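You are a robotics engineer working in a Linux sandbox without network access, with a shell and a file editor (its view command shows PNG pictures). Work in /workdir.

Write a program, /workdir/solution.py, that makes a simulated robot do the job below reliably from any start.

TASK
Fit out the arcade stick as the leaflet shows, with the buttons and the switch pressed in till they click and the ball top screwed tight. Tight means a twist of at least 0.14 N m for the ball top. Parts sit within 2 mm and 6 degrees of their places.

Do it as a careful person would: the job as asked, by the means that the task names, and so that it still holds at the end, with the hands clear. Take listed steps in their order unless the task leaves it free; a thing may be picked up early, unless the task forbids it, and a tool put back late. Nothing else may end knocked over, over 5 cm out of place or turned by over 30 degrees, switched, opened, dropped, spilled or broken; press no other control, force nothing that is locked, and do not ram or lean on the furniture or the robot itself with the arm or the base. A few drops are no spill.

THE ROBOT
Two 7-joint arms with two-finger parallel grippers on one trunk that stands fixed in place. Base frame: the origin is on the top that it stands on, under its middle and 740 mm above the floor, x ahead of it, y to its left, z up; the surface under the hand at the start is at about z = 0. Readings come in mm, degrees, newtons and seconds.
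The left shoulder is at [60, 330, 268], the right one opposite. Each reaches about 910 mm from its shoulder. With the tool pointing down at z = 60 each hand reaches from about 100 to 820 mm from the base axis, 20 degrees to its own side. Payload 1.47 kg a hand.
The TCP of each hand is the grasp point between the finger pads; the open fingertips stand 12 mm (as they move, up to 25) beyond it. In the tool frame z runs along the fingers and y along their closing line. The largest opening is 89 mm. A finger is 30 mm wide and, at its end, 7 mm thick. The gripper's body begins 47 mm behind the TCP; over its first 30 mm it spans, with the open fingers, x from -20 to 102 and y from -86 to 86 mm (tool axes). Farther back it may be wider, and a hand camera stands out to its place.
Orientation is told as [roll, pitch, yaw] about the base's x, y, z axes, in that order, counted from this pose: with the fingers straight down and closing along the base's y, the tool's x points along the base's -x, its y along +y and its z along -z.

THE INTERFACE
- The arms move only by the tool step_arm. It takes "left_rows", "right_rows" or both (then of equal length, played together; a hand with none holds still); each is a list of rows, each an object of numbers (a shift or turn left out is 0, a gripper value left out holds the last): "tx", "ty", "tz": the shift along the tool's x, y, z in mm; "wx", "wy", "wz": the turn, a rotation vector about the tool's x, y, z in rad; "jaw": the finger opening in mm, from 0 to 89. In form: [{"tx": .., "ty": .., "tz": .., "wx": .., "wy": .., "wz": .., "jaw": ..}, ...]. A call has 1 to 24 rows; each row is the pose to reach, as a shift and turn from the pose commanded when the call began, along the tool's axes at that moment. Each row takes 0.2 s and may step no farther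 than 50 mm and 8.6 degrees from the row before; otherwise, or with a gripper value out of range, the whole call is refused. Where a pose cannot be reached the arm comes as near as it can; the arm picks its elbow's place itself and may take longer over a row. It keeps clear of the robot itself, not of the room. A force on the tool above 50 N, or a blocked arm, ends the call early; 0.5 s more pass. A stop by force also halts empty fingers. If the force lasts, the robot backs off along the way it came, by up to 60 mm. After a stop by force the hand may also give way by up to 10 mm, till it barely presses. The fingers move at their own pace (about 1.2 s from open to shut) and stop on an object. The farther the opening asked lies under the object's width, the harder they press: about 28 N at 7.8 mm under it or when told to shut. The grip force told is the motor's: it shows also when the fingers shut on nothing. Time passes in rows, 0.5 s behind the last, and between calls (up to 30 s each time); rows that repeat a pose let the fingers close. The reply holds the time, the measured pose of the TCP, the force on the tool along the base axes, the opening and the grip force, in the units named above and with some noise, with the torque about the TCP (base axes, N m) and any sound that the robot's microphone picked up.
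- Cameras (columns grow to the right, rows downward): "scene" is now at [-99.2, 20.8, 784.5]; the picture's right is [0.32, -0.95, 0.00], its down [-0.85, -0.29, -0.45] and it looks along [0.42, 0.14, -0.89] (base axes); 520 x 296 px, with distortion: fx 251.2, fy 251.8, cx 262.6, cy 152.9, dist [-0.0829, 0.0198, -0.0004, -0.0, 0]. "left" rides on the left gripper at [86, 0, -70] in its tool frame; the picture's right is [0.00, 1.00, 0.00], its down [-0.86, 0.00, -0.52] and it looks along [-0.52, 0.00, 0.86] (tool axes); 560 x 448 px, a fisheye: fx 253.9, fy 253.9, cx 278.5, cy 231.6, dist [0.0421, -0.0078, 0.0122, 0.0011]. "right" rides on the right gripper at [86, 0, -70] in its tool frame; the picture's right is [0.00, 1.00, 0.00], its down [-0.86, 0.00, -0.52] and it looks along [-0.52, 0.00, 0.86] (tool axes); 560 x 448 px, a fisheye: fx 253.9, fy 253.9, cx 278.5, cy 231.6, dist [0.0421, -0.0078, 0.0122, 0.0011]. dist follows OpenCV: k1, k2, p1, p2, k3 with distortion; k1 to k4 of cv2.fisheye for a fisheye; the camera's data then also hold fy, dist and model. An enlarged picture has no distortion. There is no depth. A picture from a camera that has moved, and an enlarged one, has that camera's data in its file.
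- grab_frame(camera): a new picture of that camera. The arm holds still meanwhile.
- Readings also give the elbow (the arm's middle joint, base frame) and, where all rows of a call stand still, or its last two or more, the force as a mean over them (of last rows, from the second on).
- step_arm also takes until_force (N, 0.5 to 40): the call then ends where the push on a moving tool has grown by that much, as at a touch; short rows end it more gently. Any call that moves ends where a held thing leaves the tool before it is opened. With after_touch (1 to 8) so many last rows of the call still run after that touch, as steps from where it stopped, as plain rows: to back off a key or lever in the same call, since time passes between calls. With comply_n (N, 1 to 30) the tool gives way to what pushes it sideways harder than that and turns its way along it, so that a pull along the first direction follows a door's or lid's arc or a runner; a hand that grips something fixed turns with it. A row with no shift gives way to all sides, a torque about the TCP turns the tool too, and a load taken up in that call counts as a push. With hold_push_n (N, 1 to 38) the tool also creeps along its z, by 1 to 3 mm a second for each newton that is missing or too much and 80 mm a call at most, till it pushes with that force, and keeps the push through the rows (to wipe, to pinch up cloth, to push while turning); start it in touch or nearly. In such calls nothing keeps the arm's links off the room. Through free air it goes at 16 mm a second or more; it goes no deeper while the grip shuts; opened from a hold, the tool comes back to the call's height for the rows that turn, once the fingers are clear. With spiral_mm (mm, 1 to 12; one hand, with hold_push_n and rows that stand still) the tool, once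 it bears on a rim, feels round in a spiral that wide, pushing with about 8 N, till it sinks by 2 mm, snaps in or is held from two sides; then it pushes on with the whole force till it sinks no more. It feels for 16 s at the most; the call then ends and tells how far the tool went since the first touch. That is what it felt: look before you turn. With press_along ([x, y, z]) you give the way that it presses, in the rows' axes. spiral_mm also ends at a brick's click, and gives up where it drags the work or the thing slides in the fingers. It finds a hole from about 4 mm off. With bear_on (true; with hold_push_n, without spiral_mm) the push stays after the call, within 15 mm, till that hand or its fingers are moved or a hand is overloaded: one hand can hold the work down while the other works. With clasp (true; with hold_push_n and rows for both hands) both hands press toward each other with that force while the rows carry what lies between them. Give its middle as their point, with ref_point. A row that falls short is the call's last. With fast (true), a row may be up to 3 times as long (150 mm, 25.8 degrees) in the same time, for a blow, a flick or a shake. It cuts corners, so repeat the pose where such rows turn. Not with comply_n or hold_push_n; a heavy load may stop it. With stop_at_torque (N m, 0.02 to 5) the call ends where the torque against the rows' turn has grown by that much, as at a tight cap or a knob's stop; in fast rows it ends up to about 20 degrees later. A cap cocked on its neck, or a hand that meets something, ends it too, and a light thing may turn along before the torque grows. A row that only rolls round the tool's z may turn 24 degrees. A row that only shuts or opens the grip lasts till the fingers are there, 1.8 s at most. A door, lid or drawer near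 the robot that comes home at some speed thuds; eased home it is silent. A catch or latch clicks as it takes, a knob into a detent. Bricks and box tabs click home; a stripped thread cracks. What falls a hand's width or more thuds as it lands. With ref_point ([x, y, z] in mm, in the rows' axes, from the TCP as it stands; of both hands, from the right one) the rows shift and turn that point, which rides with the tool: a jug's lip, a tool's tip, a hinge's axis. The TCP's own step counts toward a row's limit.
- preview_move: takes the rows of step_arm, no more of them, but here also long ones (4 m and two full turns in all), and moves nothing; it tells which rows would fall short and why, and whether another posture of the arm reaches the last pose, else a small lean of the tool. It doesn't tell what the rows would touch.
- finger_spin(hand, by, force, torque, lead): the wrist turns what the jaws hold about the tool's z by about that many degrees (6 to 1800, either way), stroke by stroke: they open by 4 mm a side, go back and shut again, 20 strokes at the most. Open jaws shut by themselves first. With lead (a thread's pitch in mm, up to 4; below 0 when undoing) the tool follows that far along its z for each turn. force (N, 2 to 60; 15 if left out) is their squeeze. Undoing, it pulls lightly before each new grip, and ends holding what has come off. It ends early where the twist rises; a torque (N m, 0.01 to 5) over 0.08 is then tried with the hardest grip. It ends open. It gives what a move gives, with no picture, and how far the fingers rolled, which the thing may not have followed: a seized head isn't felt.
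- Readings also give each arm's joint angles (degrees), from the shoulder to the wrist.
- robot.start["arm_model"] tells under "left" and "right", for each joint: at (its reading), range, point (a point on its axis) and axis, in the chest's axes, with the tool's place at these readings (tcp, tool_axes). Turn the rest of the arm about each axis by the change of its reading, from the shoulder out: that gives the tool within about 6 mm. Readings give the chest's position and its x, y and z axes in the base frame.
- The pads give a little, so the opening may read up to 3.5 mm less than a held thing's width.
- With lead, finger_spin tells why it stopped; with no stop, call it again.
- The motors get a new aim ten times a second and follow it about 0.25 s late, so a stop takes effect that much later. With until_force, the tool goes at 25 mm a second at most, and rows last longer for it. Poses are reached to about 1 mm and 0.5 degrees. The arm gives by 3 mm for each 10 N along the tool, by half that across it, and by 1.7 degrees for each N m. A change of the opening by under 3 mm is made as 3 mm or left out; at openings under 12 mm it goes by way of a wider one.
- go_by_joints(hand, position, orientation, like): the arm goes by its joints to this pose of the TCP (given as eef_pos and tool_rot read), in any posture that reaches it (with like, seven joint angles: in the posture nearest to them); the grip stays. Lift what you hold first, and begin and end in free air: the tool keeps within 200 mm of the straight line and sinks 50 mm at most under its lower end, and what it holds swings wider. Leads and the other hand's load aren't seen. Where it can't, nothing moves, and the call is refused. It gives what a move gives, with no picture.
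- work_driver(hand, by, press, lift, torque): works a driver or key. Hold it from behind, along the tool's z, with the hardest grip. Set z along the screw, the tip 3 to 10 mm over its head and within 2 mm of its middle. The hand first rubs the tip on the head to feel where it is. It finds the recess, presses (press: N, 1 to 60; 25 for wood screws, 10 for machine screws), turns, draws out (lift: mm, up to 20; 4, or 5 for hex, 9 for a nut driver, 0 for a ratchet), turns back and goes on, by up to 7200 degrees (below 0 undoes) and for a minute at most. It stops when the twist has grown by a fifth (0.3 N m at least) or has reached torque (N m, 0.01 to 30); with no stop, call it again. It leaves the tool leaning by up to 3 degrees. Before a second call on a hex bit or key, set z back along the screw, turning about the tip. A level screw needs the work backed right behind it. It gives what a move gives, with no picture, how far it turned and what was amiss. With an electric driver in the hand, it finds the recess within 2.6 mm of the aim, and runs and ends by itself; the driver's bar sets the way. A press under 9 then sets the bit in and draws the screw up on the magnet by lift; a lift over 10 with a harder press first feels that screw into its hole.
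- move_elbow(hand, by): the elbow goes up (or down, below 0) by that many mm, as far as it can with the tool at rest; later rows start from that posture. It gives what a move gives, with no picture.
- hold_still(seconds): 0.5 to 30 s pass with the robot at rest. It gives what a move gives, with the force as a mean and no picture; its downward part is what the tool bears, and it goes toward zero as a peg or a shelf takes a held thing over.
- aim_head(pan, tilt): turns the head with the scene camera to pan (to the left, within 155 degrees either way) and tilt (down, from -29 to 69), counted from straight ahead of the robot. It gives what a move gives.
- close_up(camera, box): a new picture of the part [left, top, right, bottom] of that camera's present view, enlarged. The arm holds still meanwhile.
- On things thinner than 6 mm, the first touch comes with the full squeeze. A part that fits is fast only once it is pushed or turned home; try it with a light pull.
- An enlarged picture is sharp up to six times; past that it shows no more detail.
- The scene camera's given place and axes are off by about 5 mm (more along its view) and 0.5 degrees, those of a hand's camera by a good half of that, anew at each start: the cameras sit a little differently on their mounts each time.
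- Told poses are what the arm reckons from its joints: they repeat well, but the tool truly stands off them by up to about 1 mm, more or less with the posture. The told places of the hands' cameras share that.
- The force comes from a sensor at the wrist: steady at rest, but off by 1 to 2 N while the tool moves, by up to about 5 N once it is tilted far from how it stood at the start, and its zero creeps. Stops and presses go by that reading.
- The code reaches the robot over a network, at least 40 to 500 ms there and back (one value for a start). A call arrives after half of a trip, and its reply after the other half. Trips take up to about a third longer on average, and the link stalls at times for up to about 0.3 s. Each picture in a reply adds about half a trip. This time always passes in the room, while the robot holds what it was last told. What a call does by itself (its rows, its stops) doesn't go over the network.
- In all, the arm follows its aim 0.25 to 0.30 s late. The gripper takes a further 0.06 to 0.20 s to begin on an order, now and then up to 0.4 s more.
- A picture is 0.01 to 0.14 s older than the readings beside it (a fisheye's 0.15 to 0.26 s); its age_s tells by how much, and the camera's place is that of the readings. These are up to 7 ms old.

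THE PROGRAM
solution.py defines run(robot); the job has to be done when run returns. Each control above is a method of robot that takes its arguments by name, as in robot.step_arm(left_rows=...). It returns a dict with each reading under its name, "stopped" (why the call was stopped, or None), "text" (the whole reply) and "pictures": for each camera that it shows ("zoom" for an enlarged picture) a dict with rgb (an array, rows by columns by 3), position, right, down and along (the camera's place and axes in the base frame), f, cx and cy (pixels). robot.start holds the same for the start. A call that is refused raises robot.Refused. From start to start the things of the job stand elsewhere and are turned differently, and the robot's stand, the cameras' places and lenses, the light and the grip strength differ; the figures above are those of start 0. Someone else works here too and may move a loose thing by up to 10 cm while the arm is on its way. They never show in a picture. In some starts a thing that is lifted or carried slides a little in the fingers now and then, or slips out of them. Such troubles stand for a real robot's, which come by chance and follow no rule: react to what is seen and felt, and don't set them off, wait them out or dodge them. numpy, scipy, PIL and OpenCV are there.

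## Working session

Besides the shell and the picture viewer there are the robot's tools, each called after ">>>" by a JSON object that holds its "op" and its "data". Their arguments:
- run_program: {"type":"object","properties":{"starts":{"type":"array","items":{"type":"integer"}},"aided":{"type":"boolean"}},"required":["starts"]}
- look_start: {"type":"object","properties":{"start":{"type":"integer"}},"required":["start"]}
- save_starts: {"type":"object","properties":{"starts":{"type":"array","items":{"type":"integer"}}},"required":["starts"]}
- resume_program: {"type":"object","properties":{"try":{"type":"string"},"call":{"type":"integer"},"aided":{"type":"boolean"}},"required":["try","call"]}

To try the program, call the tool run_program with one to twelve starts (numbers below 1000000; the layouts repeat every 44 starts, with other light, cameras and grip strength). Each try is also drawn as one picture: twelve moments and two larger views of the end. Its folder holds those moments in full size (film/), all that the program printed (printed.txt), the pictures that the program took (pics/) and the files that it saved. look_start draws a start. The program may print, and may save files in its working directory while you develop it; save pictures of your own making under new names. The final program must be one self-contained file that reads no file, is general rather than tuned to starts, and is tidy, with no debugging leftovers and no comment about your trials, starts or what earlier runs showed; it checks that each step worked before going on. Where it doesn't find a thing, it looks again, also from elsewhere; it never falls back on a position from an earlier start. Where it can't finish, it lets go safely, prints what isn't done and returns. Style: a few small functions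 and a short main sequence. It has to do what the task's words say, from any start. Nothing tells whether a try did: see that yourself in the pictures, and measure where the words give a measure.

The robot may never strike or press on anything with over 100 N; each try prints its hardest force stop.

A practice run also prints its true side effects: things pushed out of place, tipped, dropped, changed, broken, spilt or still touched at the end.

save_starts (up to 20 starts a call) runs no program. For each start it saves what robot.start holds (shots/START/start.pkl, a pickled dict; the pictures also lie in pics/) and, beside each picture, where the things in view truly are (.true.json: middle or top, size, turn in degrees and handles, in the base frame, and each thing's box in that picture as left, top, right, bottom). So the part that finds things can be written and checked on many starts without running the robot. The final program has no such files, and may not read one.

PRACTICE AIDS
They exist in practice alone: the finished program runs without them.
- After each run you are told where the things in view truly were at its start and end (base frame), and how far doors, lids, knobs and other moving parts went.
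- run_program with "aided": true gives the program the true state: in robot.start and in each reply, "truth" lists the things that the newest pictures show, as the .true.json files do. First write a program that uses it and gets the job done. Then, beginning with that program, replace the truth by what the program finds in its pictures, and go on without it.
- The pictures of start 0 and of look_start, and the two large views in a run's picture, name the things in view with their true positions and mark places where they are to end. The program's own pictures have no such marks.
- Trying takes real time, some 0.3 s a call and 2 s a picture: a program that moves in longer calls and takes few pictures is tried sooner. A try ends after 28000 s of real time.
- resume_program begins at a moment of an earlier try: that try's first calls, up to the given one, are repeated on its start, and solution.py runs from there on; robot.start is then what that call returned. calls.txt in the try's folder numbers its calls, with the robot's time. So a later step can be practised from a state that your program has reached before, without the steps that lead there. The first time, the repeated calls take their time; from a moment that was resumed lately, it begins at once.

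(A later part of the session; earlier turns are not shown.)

View /tmp/o.png

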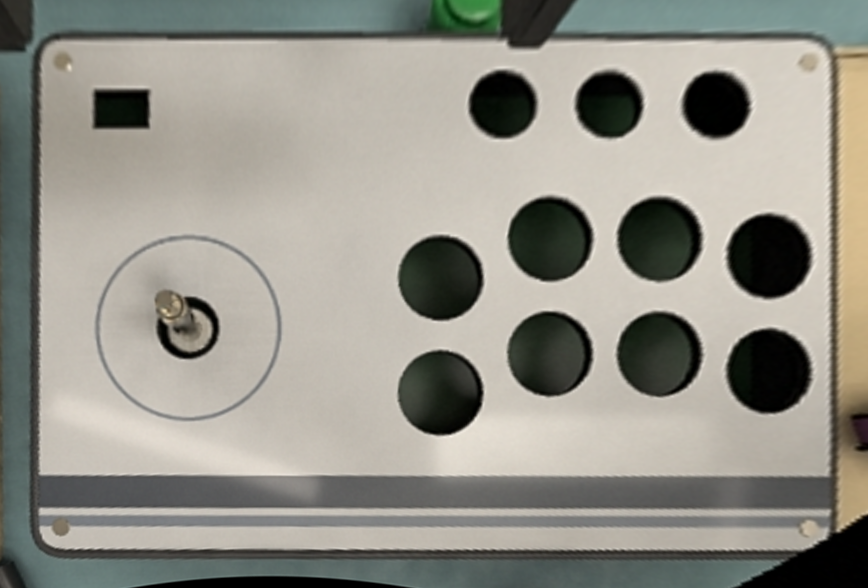

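```bash
cd /workdir; ls -la . dev runs shots | head -100
```

```text
.:
total 40
drwxr-xr-x  7 agent agent 4096 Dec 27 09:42 .
drwxr-xr-x 22 root  root  4096 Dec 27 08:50 ..
drwxr-xr-x  2 agent agent 4096 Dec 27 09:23 dev
drwxr-xr-x  2 agent agent 4096 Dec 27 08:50 pics
drwxr-xr-x 26 agent agent 4096 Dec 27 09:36 runs
drwxr-xr-x 22 agent agent 4096 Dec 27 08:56 shots
-rw-r--r--  1 agent agent 6133 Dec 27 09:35 solution.py
drwxr-xr-x  3 agent agent 4096 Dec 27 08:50 start0

dev:
total 32
drwxr-xr-x 2 agent agent 4096 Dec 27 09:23 .
drwxr-xr-x 7 agent agent 4096 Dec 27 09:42 ..
-rw-r--r-- 1 agent agent 4155 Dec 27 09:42 geo.py
-rw-r--r-- 1 agent agent 1687 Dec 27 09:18 kin0.py
-rw-r--r-- 1 agent agent  734 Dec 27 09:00 mont.py
-rw-r--r-- 1 agent agent 3504 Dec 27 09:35 motion0.py
-rwxr-xr-x 1 agent agent  308 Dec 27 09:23 pp.sh

runs:
total 104
drwxr-xr-x 26 agent agent 4096 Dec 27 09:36 .
drwxr-xr-x  7 agent agent 4096 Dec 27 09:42 ..
drwxr-xr-x  3 agent agent 4096 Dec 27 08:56 002_start1
drwxr-xr-x  4 agent agent 4096 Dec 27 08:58 003_start0
drwxr-xr-x  4 agent agent 4096 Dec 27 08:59 004_start0
drwxr-xr-x  4 agent agent 4096 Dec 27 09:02 005_start1
drwxr-xr-x  4 agent agent 4096 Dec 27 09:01 005_start10
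drwxr-xr-x  4 agent agent 4096 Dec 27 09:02 005_start2
drwxr-xr-x  4 agent agent 4096 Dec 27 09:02 005_start3
drwxr-xr-x  4 agent agent 4096 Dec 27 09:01 005_start4
drwxr-xr-x  4 agent agent 4096 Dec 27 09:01 005_start45
drwxr-xr-x  4 agent agent 4096 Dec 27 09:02 005_start47
drwxr-xr-x  4 agent agent 4096 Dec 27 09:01 005_start5
drwxr-xr-x  4 agent agent 4096 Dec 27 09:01 005_start6
drwxr-xr-x  4 agent agent 4096 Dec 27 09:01 005_start7
drwxr-xr-x  4 agent agent 4096 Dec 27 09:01 005_start8
drwxr-xr-x  4 agent agent 4096 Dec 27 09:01 005_start9
drwxr-xr-x  4 agent agent 4096 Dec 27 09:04 006_start0
drwxr-xr-x  4 agent agent 4096 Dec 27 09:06 007_start0
drwxr-xr-x  4 agent agent 4096 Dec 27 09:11 008_start0
drwxr-xr-x  4 agent agent 4096 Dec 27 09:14 009_start15
drwxr-xr-x  4 agent agent 4096 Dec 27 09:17 010_start11
drwxr-xr-x  4 agent agent 4096 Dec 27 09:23 011_start15
drwxr-xr-x  3 agent agent 4096 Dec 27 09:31 012_start15
drwxr-xr-x  3 agent agent 4096 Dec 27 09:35 013_start15
drwxr-xr-x  4 agent agent 4096 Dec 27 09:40 014_start15

shots:
total 88
drwxr-xr-x 22 agent agent 4096 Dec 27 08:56 .
drwxr-xr-x  7 agent agent 4096 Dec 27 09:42 ..
drwxr-xr-x  3 agent agent 4096 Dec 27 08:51 0
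drwxr-xr-x  3 agent agent 4096 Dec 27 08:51 1
drwxr-xr-x  3 agent agent 4096 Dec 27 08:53 10
drwxr-xr-x  3 agent agent 4096 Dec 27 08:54 11
drwxr-xr-x  3 agent agent 4096 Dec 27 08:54 12
drwxr-xr-x  3 agent agent 4096 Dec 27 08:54 13
drwxr-xr-x  3 agent agent 4096 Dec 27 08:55 14
drwxr-xr-x  3 agent agent 4096 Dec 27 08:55 15
drwxr-xr-x  3 agent agent 4096 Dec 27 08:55 16
drwxr-xr-x  3 agent agent 4096 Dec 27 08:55 17
drwxr-xr-x  3 agent agent 4096 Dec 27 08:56 18
drwxr-xr-x  3 agent agent 4096 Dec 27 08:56 19
drwxr-xr-x  3 agent agent 4096 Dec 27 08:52 2
drwxr-xr-x  3 agent agent 4096 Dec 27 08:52 3
drwxr-xr-x  3 agent agent 4096 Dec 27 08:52 4
drwxr-xr-x  3 agent agent 4096 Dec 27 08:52 5
drwxr-xr-x  3 agent agent 4096 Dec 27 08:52 6
drwxr-xr-x  3 agent agent 4096 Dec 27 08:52 7
drwxr-xr-x  3 agent agent 4096 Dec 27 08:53 8
drwxr-xr-x  3 agent agent 4096 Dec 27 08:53 9
```

```bash
cd /workdir; cat dev/motion0.py dev/kin0.py; cat dev/geo.py; cat dev/mont.py; cat dev/pp.sh
```

```text
import numpy as np, cv2
from scipy.spatial.transform import Rotation as Rot
R0 = np.diag([-1., 1., -1.])
def rot_of(rpy): return Rot.from_euler('xyz', rpy, degrees=True).as_matrix() @ R0
def rpy_of(R): return Rot.from_matrix(R @ R0.T).as_euler('xyz', degrees=True)
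KEYS = ['tx','ty','tz','wx','wy','wz']
class Arm:
    last = None
    def __init__(s, robot, hand):
        s.robot, s.hand = robot, hand
        Arm.last = robot.start
    @property
    def r(s): return Arm.last
    @property
    def p(s): return np.array(s.r[s.hand+'_eef_pos'])
    @property
    def R(s): return rot_of(s.r[s.hand+'_tool_rot'])
    @property
    def F(s): return np.array(s.r[s.hand+'_contact_force'])
    @property
    def w(s): return s.r[s.hand+'_grip_width']
    def step(s, rows, **kw):
        Arm.last = s.robot.step_arm(**{s.hand+'_rows': rows}, **kw)
        odd={k:v for k,v in Arm.last.items() if not k.startswith(('left_','right_','left joints','right joints','chest','text','truth','stop','head pan','pictures','the right tool','the left tool')) and k!='t'}
        if odd: print('   !!', Arm.last['t'], odd)
        return Arm.last
    def jaw(s, w): return s.step([{'jaw': w}]*2)
    def move(s, p, R=None, jaw=None, step=45, fine=False, **kw):
        R = s.R if R is None else R
        p = np.array(p, float)
        for _ in range(4):
            d = s.R.T @ (p-s.p); w = Rot.from_matrix(s.R.T @ R).as_rotvec()
            n = max(1, int(np.ceil(max(np.linalg.norm(d)/step, np.degrees(np.linalg.norm(w))/8))))
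            m = min(n, 24)
            rows = [dict(zip(KEYS, map(float, np.r_[d, w]*(i+1)/n))) for i in range(m)]
            if jaw is not None:
                for r in rows: r['jaw'] = jaw
            s.step(rows, **kw)
            if s.r['stopped'] or (m == n and (not fine or np.linalg.norm(p-s.p) < 0.25)): break
        return s.r
    def show(s, tag=''):
        h = s.hand; r = s.r
        extra = [l for l in r['text'].split('\n') if not l.startswith(('t:','left_','right_','chest','head','left joints','right joints'))]
        print(tag, r['t'], r['stopped'], 'p', r[h+'_eef_pos'], r[h+'_tool_rot'], 'F', r[h+'_contact_force'], 'T', r[h+'_ft_torque'], 'w', r[h+'_grip_width'], r[h+'_grip_force'], extra)
def project(pic, P):
    P = np.atleast_2d(P) - pic['position']
    x, y, z = P @ pic['right'], P @ pic['down'], P @ pic['along']
    if pic.get('model') == 'fisheye':
        r = np.hypot(x, y); th = np.arctan2(r, z); k = pic['dist']
        d = th*(1+k[0]*th**2+k[1]*th**4+k[2]*th**6+k[3]*th**8)/np.maximum(r, 1e-9)
        u, v = x*d, y*d
    else:
        u, v = x/z, y/z
        if 'dist' in pic:
            k1,k2,p1,p2,k3 = pic['dist']; r2 = u*u+v*v; g = 1+k1*r2+k2*r2**2+k3*r2**3
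            u, v = u*g+2*p1*u*v+p2*(r2+2*u*u), v*g+p1*(r2+2*v*v)+2*p2*u*v
    return np.c_[pic['f']*u+pic['cx'], pic.get('fy', pic['f'])*v+pic['cy']]
def campic(arm):
    R=arm.R; a=np.radians(31.05)
    return dict(position=arm.p+R@[86,0,-70], right=R[:,1], down=R@[-np.cos(a),0,-np.sin(a)], along=R@[-np.sin(a),0,np.cos(a)], f=253.9, cx=278.5, cy=228, dist=[.0421,-.0078,.0122,.0011], model='fisheye')
def zoom(arm, P, rad):
    c = campic(arm); u, v = project(c, P)[0]
    h = max(20, c['f']*rad/np.linalg.norm(np.array(P)-c['position']))
    return arm.robot.close_up(camera=arm.hand, box=[int(max(0,u-h)), int(max(0,v-h)), int(min(560,u+h)), int(min(448,v+h))])['pictures']['zoom']
def truth(robot, name, k=0):
    return [t for t in robot.start['truth'] if name in t['name']][k]
def fk(model, q):
    """joint points, axes, tcp, tool axes in chest frame (+268 z)"""
    R, t = np.eye(3), np.array([0, 0, 268.])
    pts, axs = [], []
    for a, c, d in zip(np.array(model['axis']), np.array(model['point']), np.radians(np.array(q)-model['at'])):
        pts.append(R@c+t); axs.append(R@a)
        Q = Rot.from_rotvec(a/np.linalg.norm(a)*d).as_matrix()
        t = t + R@(c-Q@c); R = R@Q
    return np.array(pts), np.array(axs), R@model['tcp']+t, R@np.array(model['tool_axes']).T
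def ik(model, p, R, q0, stiff=(1,1,.05,1,1,1,1)):
    q = np.array(q0, float); lo, hi = np.array(model['range']).T; W=np.array(stiff)
    for _ in range(100):
        pts, axs, t, Q = fk(model, q)
        e = np.r_[p-t, 200*Rot.from_matrix(R@Q.T).as_rotvec()]
        if np.linalg.norm(e) < .05: return q
        J = np.vstack([np.cross(axs, t-pts).T, 200*axs.T])*W
        dq = W*(J.T@np.linalg.solve(J@J.T+25*np.eye(6), e))
        q = np.clip(q+np.degrees(dq*min(1, .4/np.abs(dq).max())), lo+2, hi-2)
np.set_printoptions(precision=1,suppress=True,linewidth=150)
def Rz(d): return Rot.from_euler('z',d,degrees=True).as_matrix()
def go(A,p,R,seed=None):
    if np.isscalar(R): R=rot_of([0,0,R])
    p=np.array(p,float); sg=1 if A.hand=='right' else -1
    az=np.degrees(np.arctan2(p[1]+330*sg,p[0]-60))*sg
    yaw=np.degrees(np.arctan2(R[0,1]*-1,R[1,1]))
    j7=(az-180-sg*yaw+180)%360-180
    m=A.robot.start['arm_model'][A.hand]; q=ik(m,p,R,seed or [az,0,0,120,0,70,np.clip(j7,-170,170)])
    Arm.last=A.robot.go_by_joints(hand=A.hand,position=list(map(float,p)),orientation=list(map(float,rpy_of(R))),like=list(map(float,q)))
def hold(A,s=0.5): Arm.last=A.robot.hold_still(seconds=s)
import pickle, numpy as np, cv2
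from scipy.spatial.transform import Rotation as Rot
from scipy.optimize import least_squares
from scipy import ndimage as ndi
exec(open('dev/motion0.py').read())
np.set_printoptions(precision=2,suppress=True,linewidth=150)
def rays(pic, uv):
    x=(uv[:,0]-pic['cx'])/pic['f']; y=(uv[:,1]-pic['cy'])/pic.get('fy',pic['f'])
    if pic.get('model')=='fisheye':
        d=np.hypot(x,y); th=d.copy(); k=pic['dist']
        for _ in range(8): th=d/(1+k[0]*th**2+k[1]*th**4+k[2]*th**6+k[3]*th**8)
        return np.c_[x*np.sin(th)/d,y*np.sin(th)/d,np.cos(th)]
    v=np.c_[x,y,np.ones(len(x))]; return v/np.linalg.norm(v,axis=1)[:,None]
def onplane(pic, v, z, d=np.zeros(6)):
    M=np.c_[pic['right'],pic['down'],pic['along']]
    o=pic['position']+M@d[:3]; w=v@(M@Rot.from_rotvec(d[3:]/100).as_matrix()).T
    return o+w*((z-o[2])/w[:,2])[:,None]
o=pickle.load(open('runs/009_start15/calib.pkl','rb'))
obs=[]
for i,(h,r) in enumerate(o):
    if h!='left': continue
    pic=list(r['pictures'].values())[0]
    g=(pic['rgb'].astype(float)).mean(2)
    up=4; G=cv2.resize(g,None,fx=up,fy=up,interpolation=cv2.INTER_LINEAR)
    bg=cv2.resize(ndi.maximum_filter(cv2.GaussianBlur(g,(0,0),1),7),None,fx=up,fy=up)
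    m=((G<0.55*bg)|(G<50)).astype(np.uint8)
    for c in cv2.findContours(m,cv2.RETR_LIST,cv2.CHAIN_APPROX_NONE)[0]:
        if len(c)<100: continue
        uv=(c[::8,0]+.5)/up-.5; v=rays(pic,uv); P=onplane(pic,v,50)
        cen=P.mean(0); rr=np.linalg.norm(P-cen,axis=1)
        if abs(cen[0]-340)<90 and abs(cen[1]-20)<140 and 10<rr.mean()<17 and rr.std()<.6 and cen[1]<60: obs.append((i,pic,v,cen,rr.mean()))
cs=[]
for i,pic,v,cen,rm in obs:
    if not any(np.linalg.norm(cen[:2]-c[:2])<14 for c in cs): cs.append(np.r_[cen[:2],rm])
cs=np.array(cs); print(len(obs),len(cs))
for name,sel in (('all',lambda i:True),('fish',lambda i:i%2==0),('zoom',lambda i:i%2==1)):
    ob=[x for x in obs if sel(x[0])]
    idx=[np.argmin(np.linalg.norm(cs[:,:2]-x[3][:2],axis=1)) for x in ob]
    def res(x,per=False):
        H=x[7:].reshape(-1,3); out=[]
        for (i,pic,v,cen,rm),k in zip(ob,idx):
            P=onplane(pic,v,x[6],x[:6]); e=np.linalg.norm(P[:,:2]-H[k,:2],axis=1)-H[k,2]; out.append(e)
            if per: out[-1]=(i,*(2*(e[:,None]*(P[:,:2]-H[k,:2])/H[k,2]).mean(0)),e.mean())
        return np.array(out) if per else np.concatenate(out)
    s=least_squares(res,np.r_[np.zeros(6),50,cs.ravel()],loss='soft_l1',f_scale=.3)
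    print(name,s.x[:7],np.std(s.fun)); H=s.x[7:].reshape(-1,3)-[340,20,0]
    if name!='fish': print(H[np.lexsort((H[:,1],H[:,0].round(-1)))].T)
    p=res(s.x,True); print(np.array([p[p[:,0]==i].mean(0) for i in np.unique(p[:,0])]).T)
# pixel convention + ortho
d=s.x[:6]; z=s.x[6]
def ortho(pic,x0,x1,y0,y1,z,res):
    M=np.c_[pic['right'],pic['down'],pic['along']]; q=dict(pic); q['position']=pic['position']+M@d[:3]; M=M@Rot.from_rotvec(d[3:]/100).as_matrix()
    q['right'],q['down'],q['along']=M.T
    X,Y=np.meshgrid(np.arange(x1,x0,-res),np.arange(y1,y0,-res),indexing='ij')
    uv=project(q,np.c_[X.ravel(),Y.ravel(),np.full(X.size,z)]).reshape(*X.shape,2).astype(np.float32)
    return cv2.remap(pic['rgb'],uv[...,0],uv[...,1],cv2.INTER_CUBIC)
cx,cy=340-1.26,20+.35
for i in (4,):
    im=ortho(o[i][1]['pictures']['left'],cx-105,cx+105,cy-155,cy+155,54.9,.25)
    g=im.mean(2)
    def edges(prof,c0):
        gr=np.gradient(ndi.gaussian_filter1d(prof,1.5)); return [(round(c0-k*.25,1),int(gr[k])) for k in range(1,len(gr)-1) if abs(gr[k])>2 and abs(gr[k])>=max(abs(gr[k-1]),abs(gr[k+1]))]
    for y in (116,85,50,-41): print('y',y,edges(g[:,int((155-y)*4)],105))
    for x in (66,-10,-50,20): print('x',x,edges(g[int((105-x)*4)],155))
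    cv2.imwrite('/tmp/o.png',cv2.resize(im,None,fx=.7,fy=.7)[...,::-1])
for off in (0,.5,-.5):
    ob=[(i,pic,rays(pic,np.c_[project(dict(pic,position=np.zeros(3),right=np.eye(3)[0],down=np.eye(3)[1],along=np.eye(3)[2]),v)]+off),cen,rm) for i,pic,v,cen,rm in obs]
    idx=[np.argmin(np.linalg.norm(cs[:,:2]-x[3][:2],axis=1)) for x in ob]
    s=least_squares(res,np.r_[np.zeros(6),50,cs.ravel()],loss='soft_l1',f_scale=.3); print(off,s.cost,s.x[:7])
import sys, cv2, numpy as np
out=sys.argv[1]; cols=int(sys.argv[2]); size=int(sys.argv[3]); fs=sys.argv[4:]
rot = out.endswith('_r.png')
ims=[]
for f in fs:
    im=cv2.imread(f)
    if rot: im=im[::-1,::-1]
    s=size/max(im.shape[:2]); im=cv2.resize(im,None,fx=s,fy=s,interpolation=cv2.INTER_AREA if s<1 else cv2.INTER_CUBIC)
    im=np.ascontiguousarray(im)
    cv2.putText(im,'/'.join(f.split('/')[-3:]).replace('/pics','').replace('.png',''),(3,12),0,0.42,(0,255,255),1)
    ims.append(im)
h=max(i.shape[0] for i in ims); w=max(i.shape[1] for i in ims)
rows=-(-len(ims)//cols)
M=np.zeros((rows*h,cols*w,3),np.uint8)
for k,im in enumerate(ims): M[k//cols*h:k//cols*h+im.shape[0],k%cols*w:k%cols*w+im.shape[1]]=im
cv2.imwrite(out,M)
#!/bin/bash
sed -E "s/stopped in row [0-9]+ \((right|left) hand\): //g; s/the force on the tool changed by as much as was asked/FORCE/g; s/; the commanded pose now lies on the row's line, as far along as the tool got//g; s/; the commanded pose is now the measured one//g; s/\[\"FORCE\"\]//; s/ \[\]$//" "$@"
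```

View /workdir/start0/pics/000_scene.png

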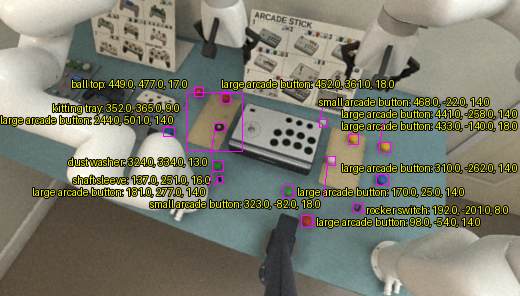

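```bash
cd /workdir; python -c "
import json,glob,pickle,numpy as np
t=json.load(open(glob.glob('shots/0/pics/*scene.true.json')[0]))
t=t if isinstance(t,list) else t.get('things',t)
for x in t: print({k:v for k,v in x.items() if k!='box'})
s=pickle.load(open('shots/0/start.pkl','rb'))
print(s['arm_model']['right'])
print({k:(v if k!='rgb' else v.shape) for k,v in s['pictures']['right'].items()})
"; ls runs/006_start0/pics runs/007_start0/pics | head -80
```

```text
{'name': 'shaft sleeve', 'centre': [137.0, 251.0, 16.0], 'size': [13.0, 13.0, 31.0], 'yaw': 10.0, 'tilt': 0, 'foot_top_z': [0.0, 31.0]}
{'name': 'dust washer', 'centre': [324.0, 334.0, 13.0], 'size': [38.0, 36.0, 2.0], 'yaw': 90.0, 'tilt': 0, 'foot_top_z': [12.0, 14.0]}
{'name': 'large arcade button', 'centre': [310.0, -262.0, 14.0], 'size': [33.0, 33.0, 27.0], 'yaw': 159.0, 'tilt': 0, 'foot_top_z': [0.0, 27.0]}
{'name': 'large arcade button', 'centre': [452.0, 361.0, 18.0], 'size': [33.0, 33.0, 27.0], 'yaw': 167.0, 'tilt': 0, 'foot_top_z': [4.0, 31.0]}
{'name': 'large arcade button', 'centre': [433.0, -140.0, 18.0], 'size': [33.0, 33.0, 27.0], 'yaw': 94.0, 'tilt': 0, 'foot_top_z': [4.0, 31.0]}
{'name': 'large arcade button', 'centre': [181.0, 277.0, 14.0], 'size': [33.0, 33.0, 27.0], 'yaw': -160.0, 'tilt': 0, 'foot_top_z': [0.0, 27.0]}
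{'name': 'large arcade button', 'centre': [441.0, -258.0, 14.0], 'size': [33.0, 33.0, 27.0], 'yaw': -13.0, 'tilt': 0, 'foot_top_z': [0.0, 27.0]}
{'name': 'large arcade button', 'centre': [170.0, 25.0, 14.0], 'size': [33.0, 33.0, 27.0], 'yaw': -151.0, 'tilt': 0, 'foot_top_z': [0.0, 27.0]}
{'name': 'large arcade button', 'centre': [244.0, 501.0, 14.0], 'size': [33.0, 33.0, 27.0], 'yaw': -7.0, 'tilt': 0, 'foot_top_z': [0.0, 27.0]}
{'name': 'large arcade button', 'centre': [98.0, -54.0, 14.0], 'size': [33.0, 33.0, 27.0], 'yaw': 94.0, 'tilt': 0, 'foot_top_z': [0.0, 27.0]}
{'name': 'small arcade button', 'centre': [468.0, -22.0, 14.0], 'size': [27.0, 27.0, 27.0], 'yaw': 166.0, 'tilt': 0, 'foot_top_z': [0.0, 27.0]}
{'name': 'small arcade button', 'centre': [165.0, 441.0, 14.0], 'size': [27.0, 27.0, 27.0], 'yaw': 120.0, 'tilt': 0, 'foot_top_z': [0.0, 27.0]}
{'name': 'small arcade button', 'centre': [323.0, -82.0, 18.0], 'size': [27.0, 27.0, 27.0], 'yaw': 75.0, 'tilt': 0, 'foot_top_z': [4.0, 31.0]}
{'name': 'rocker switch', 'centre': [192.0, -201.0, 8.0], 'size': [22.0, 16.0, 22.0], 'yaw': -18.0, 'tilt': 84, 'foot_top_z': [-2.0, 17.0]}
{'name': 'ball top', 'centre': [449.0, 477.0, 17.0], 'size': [35.0, 35.0, 33.0], 'yaw': -143.0, 'tilt': 0, 'foot_top_z': [0.0, 33.0]}
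{'name': 'kitting tray', 'centre': [352.0, 365.0, 9.0], 'size': [130.0, 236.0, 18.0], 'yaw': -90.0, 'tilt': 0, 'foot_top_z': [0.0, 18.0]}
{'at': [43.71, -13.71, -5.28, 111.84, -1.24, 81.83, -141.23], 'range': [[-175.0, 175.0], [-116.0, 118.0], [-175.0, 175.0], [-3.0, 181.0], [-175.0, 175.0], [-95.0, 178.0], [-175.0, 175.0]], 'point': [[60.0, -330.0, 0.0], [60.0, -330.0, 0.0], [9.8, -378.0, 284.7], [49.9, -346.4, 297.1], [323.9, -128.6, 325.0], [323.9, -128.6, 325.0], [383.1, -81.0, 228.0]], 'axis': [[0.0, 0.0, 1.0], [-0.691, 0.7228, 0.0], [-0.1713, -0.1638, 0.9715], [-0.6235, 0.7815, 0.0218], [0.7718, 0.6197, -0.1423], [-0.626, 0.7798, 0.0003], [-0.0004, 0.0001, -1.0]], 'slides': [False, False, False, False, False, False, False], 'tcp': [383.0, -81.0, 78.2], 'tool_axes': [[-1.0, 0.0001, 0.0004], [0.0001, 1.0, 0.0001], [-0.0004, 0.0001, -1.0]]}
{'position': array([296.2, -80.5, 417.1]), 'right': array([ 7.e-04,  1.e+00, -4.e-04]), 'down': array([ 8.562e-01, -4.000e-04,  5.166e-01]), 'along': array([ 5.166e-01, -7.000e-04, -8.562e-01]), 'f': 253.9, 'cx': 278.5, 'cy': 231.6, 'fy': 253.9, 'dist': array([ 0.0421, -0.0078,  0.0122,  0.0011]), 'model': 'fisheye', 'age_s': 0.238, 'rgb': (448, 560, 3)}
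runs/006_start0/pics:
000_left.json
000_left.png
000_right.json
000_right.png
000_scene.json
000_scene.png
006_zoom.json
006_zoom.png
011_zoom.json
011_zoom.png
016_zoom.json
016_zoom.png
020_zoom.json
020_zoom.png
028_zoom.json
028_zoom.png

runs/007_start0/pics:
000_left.json
000_left.png
000_right.json
000_right.png
000_scene.json
000_scene.png
004_zoom.json
004_zoom.png
009_zoom.json
009_zoom.png
014_zoom.json
014_zoom.png
019_zoom.json
019_zoom.png
024_zoom.json
024_zoom.png
028_zoom.json
028_zoom.png
032_zoom.json
032_zoom.png
034_left.json
034_left.png
042_left.json
042_left.png
```

```bash
cd /workdir; python dev/mont.py /tmp/m.png 4 380 runs/006_start0/pics/0*_zoom.png runs/007_start0/pics/0*_zoom.png; python dev/mont.py /tmp/m2.png 2 560 runs/007_start0/pics/034_left.png runs/007_start0/pics/042_left.png start0/pics/000_left.png start0/pics/000_right.png
```

```text
(no output)
```

View /tmp/m.png

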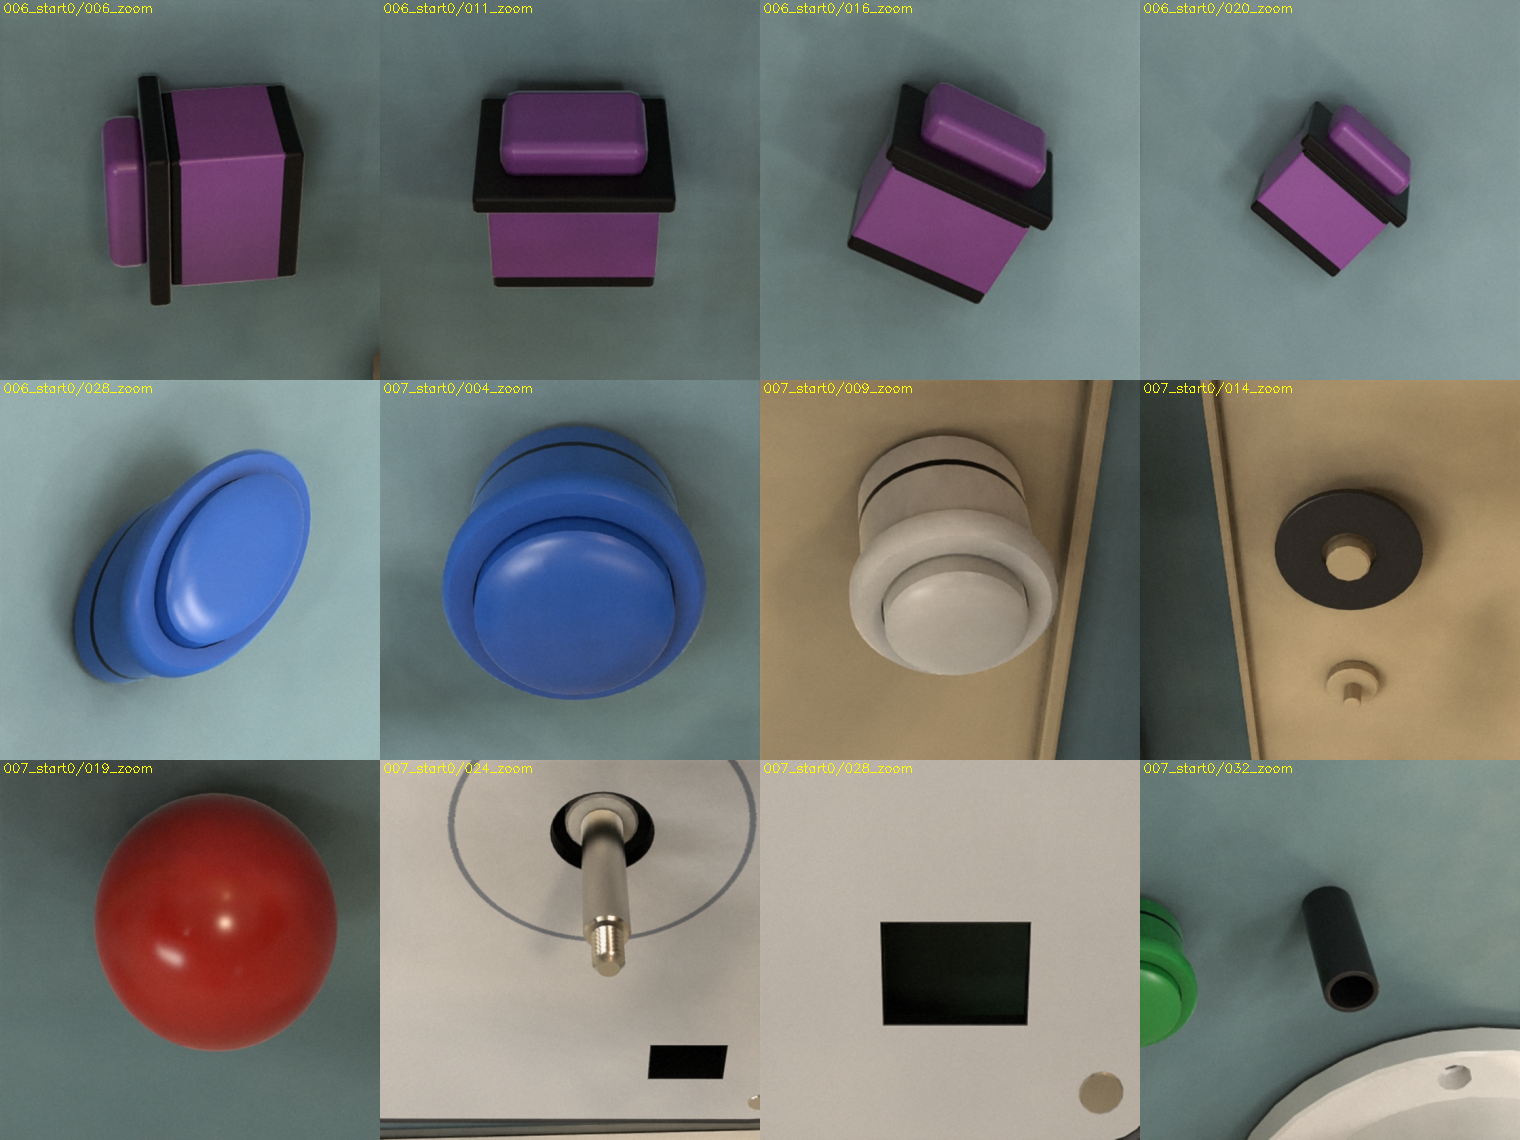

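View /tmp/m2.png

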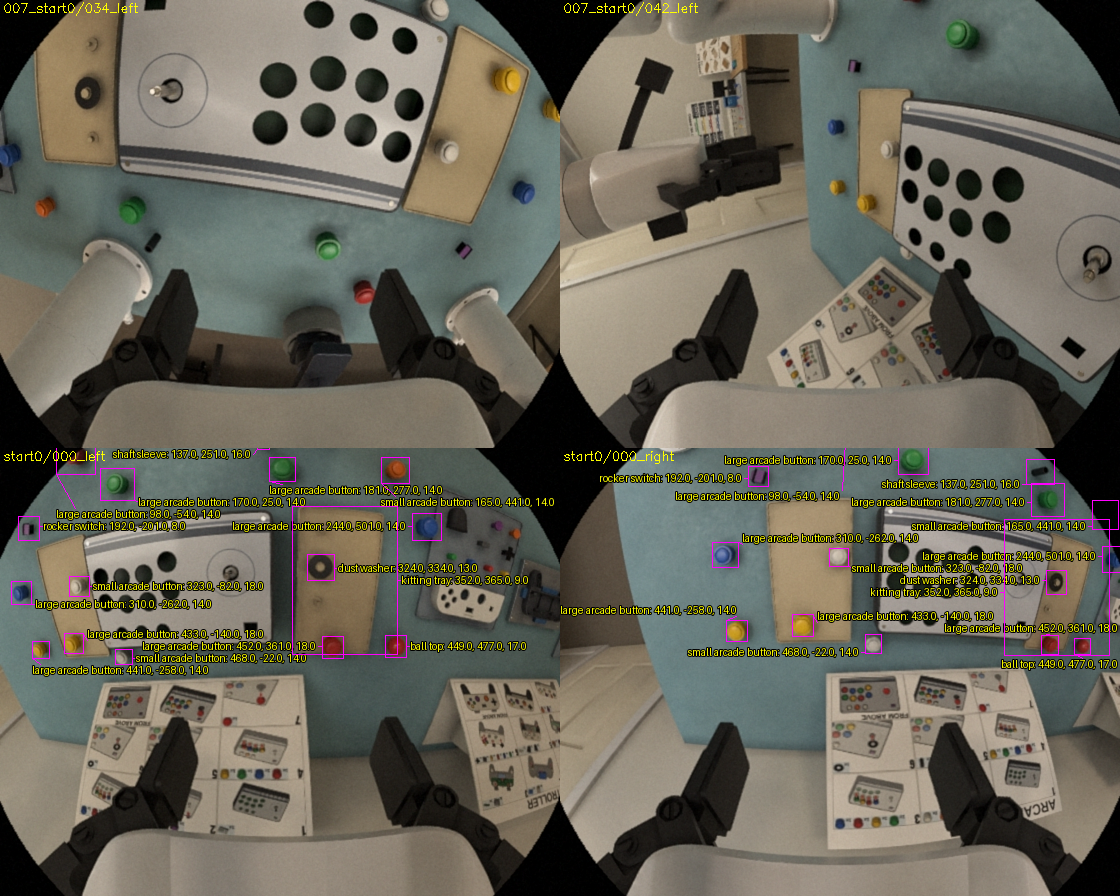

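```bash
cd /workdir; cat > dev/tr.py <<'E'
import json,glob
def things(n):
    out={}
    for f in glob.glob(f'/workdir/shots/{n}/pics/*.true.json'):
        t=json.load(open(f)); t=t if isinstance(t,list) else t.get('things',t)
        for x in t: out[(x['name'],str(x.get('centre',x.get('top'))))]=x
    return list(out.values())
E
python -c "
import sys; sys.path.insert(0,'dev')
from tr import *
import collections
c=collections.Counter(x['name'] for n in range(20) for x in things(n)); print(c)
for n in range(20):
    T=things(n)
    g=lambda s:[(tuple(int(v) for v in x['centre'][:2]),int(x['yaw'])) for x in T if s in x['name']]
    print(n,'case',g('case'),'wash',g('washer'),'sw',g('rocker'),'leaf',g('leaflet'),'tray',g('tray'))
"

```

```text
Counter({'large arcade button': 160, 'small arcade button': 60, 'shaft sleeve': 20, 'dust washer': 20, 'rocker switch': 20, 'ball top': 20, 'leaflet': 9, 'kitting tray': 7, 'arcade stick case': 3, 'purple thumb cap': 1})
0 case [] wash [((324, 334), 90)] sw [((192, -201), -18)] leaf [] tray [((352, 365), -90)]
1 case [] wash [((284, 200), 91)] sw [((296, -261), -43)] leaf [] tray [((308, -274), -90)]
2 case [((340, -80), -90)] wash [((324, 134), 90)] sw [((277, -445), 157)] leaf [] tray []
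3 case [] wash [((308, 128), 90)] sw [((292, -334), 78)] leaf [((624, -73), -89)] tray []
4 case [] wash [((270, 243), 93)] sw [((95, -209), 136)] leaf [((628, 47), -91)] tray []
5 case [] wash [((324, 234), 90)] sw [((482, -59), -33)] leaf [] tray [((352, 265), -90)]
6 case [] wash [((224, 334), 90)] sw [((34, -192), 101)] leaf [((519, 120), -90)] tray []
7 case [] wash [((324, 234), 90)] sw [((380, -325), -22)] leaf [] tray [((382, -212), -88)]
8 case [] wash [((324, 434), 90)] sw [((92, 154), 8)] leaf [] tray []
9 case [] wash [((344, 224), 88)] sw [((149, 11), 82)] leaf [] tray [((352, -225), -90)]
10 case [] wash [((257, 251), 90)] sw [((420, 68), 4)] leaf [((573, -37), -87)] tray []
11 case [((340, 120), -90)] wash [((304, 333), 89)] sw [((162, 143), 113)] leaf [] tray []
12 case [] wash [((301, 216), 91)] sw [((304, -232), 6)] leaf [((575, 8), -90)] tray []
13 case [] wash [((324, 284), 90)] sw [((169, -170), -103)] leaf [] tray [((352, -175), -90)]
14 case [] wash [((324, 234), 90)] sw [((250, -212), 46)] leaf [((612, -30), -89)] tray []
15 case [((340, 20), -90)] wash [((315, 241), 91)] sw [((291, -206), -76)] leaf [] tray []
16 case [] wash [((303, 180), 89)] sw [((233, -366), -45)] leaf [((574, -81), -88)] tray []
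17 case [] wash [((224, 234), 90)] sw [((100, -93), 128)] leaf [((535, -10), -90)] tray []
18 case [] wash [((324, 134), 90)] sw [((388, -346), 171)] leaf [((628, -64), -92)] tray []
19 case [] wash [((343, 226), 86)] sw [((409, -338), -96)] leaf [] tray [((360, -216), -88)]
```

```bash
cd /workdir; python dev/mont.py /tmp/m.png 3 520 shots/{1,4,5,6,8,10,12,16,17}/pics/000_scene.png; ls runs/014_start15 runs/005_start4; sed -n 1,12p runs/011_start15/calls.txt | cut -c1-200
```

```text
runs/005_start4:
calls.txt
film
film.png
pics
printed.txt
solution.py

runs/014_start15:
calls.txt
film
film.png
pics
printed.txt
solution.py
1 2.6 s go_by_joints
2 8.5 s go_by_joints
3 9.7 s step_arm
4 10.8 s step_arm
5 11.6 s step_arm
6 12.5 s step_arm
7 13.3 s step_arm
8 14.9 s step_arm
9 16.4 s step_arm
10 18.2 s go_by_joints
11 20.7 s go_by_joints
12 20.8 s close_up
```

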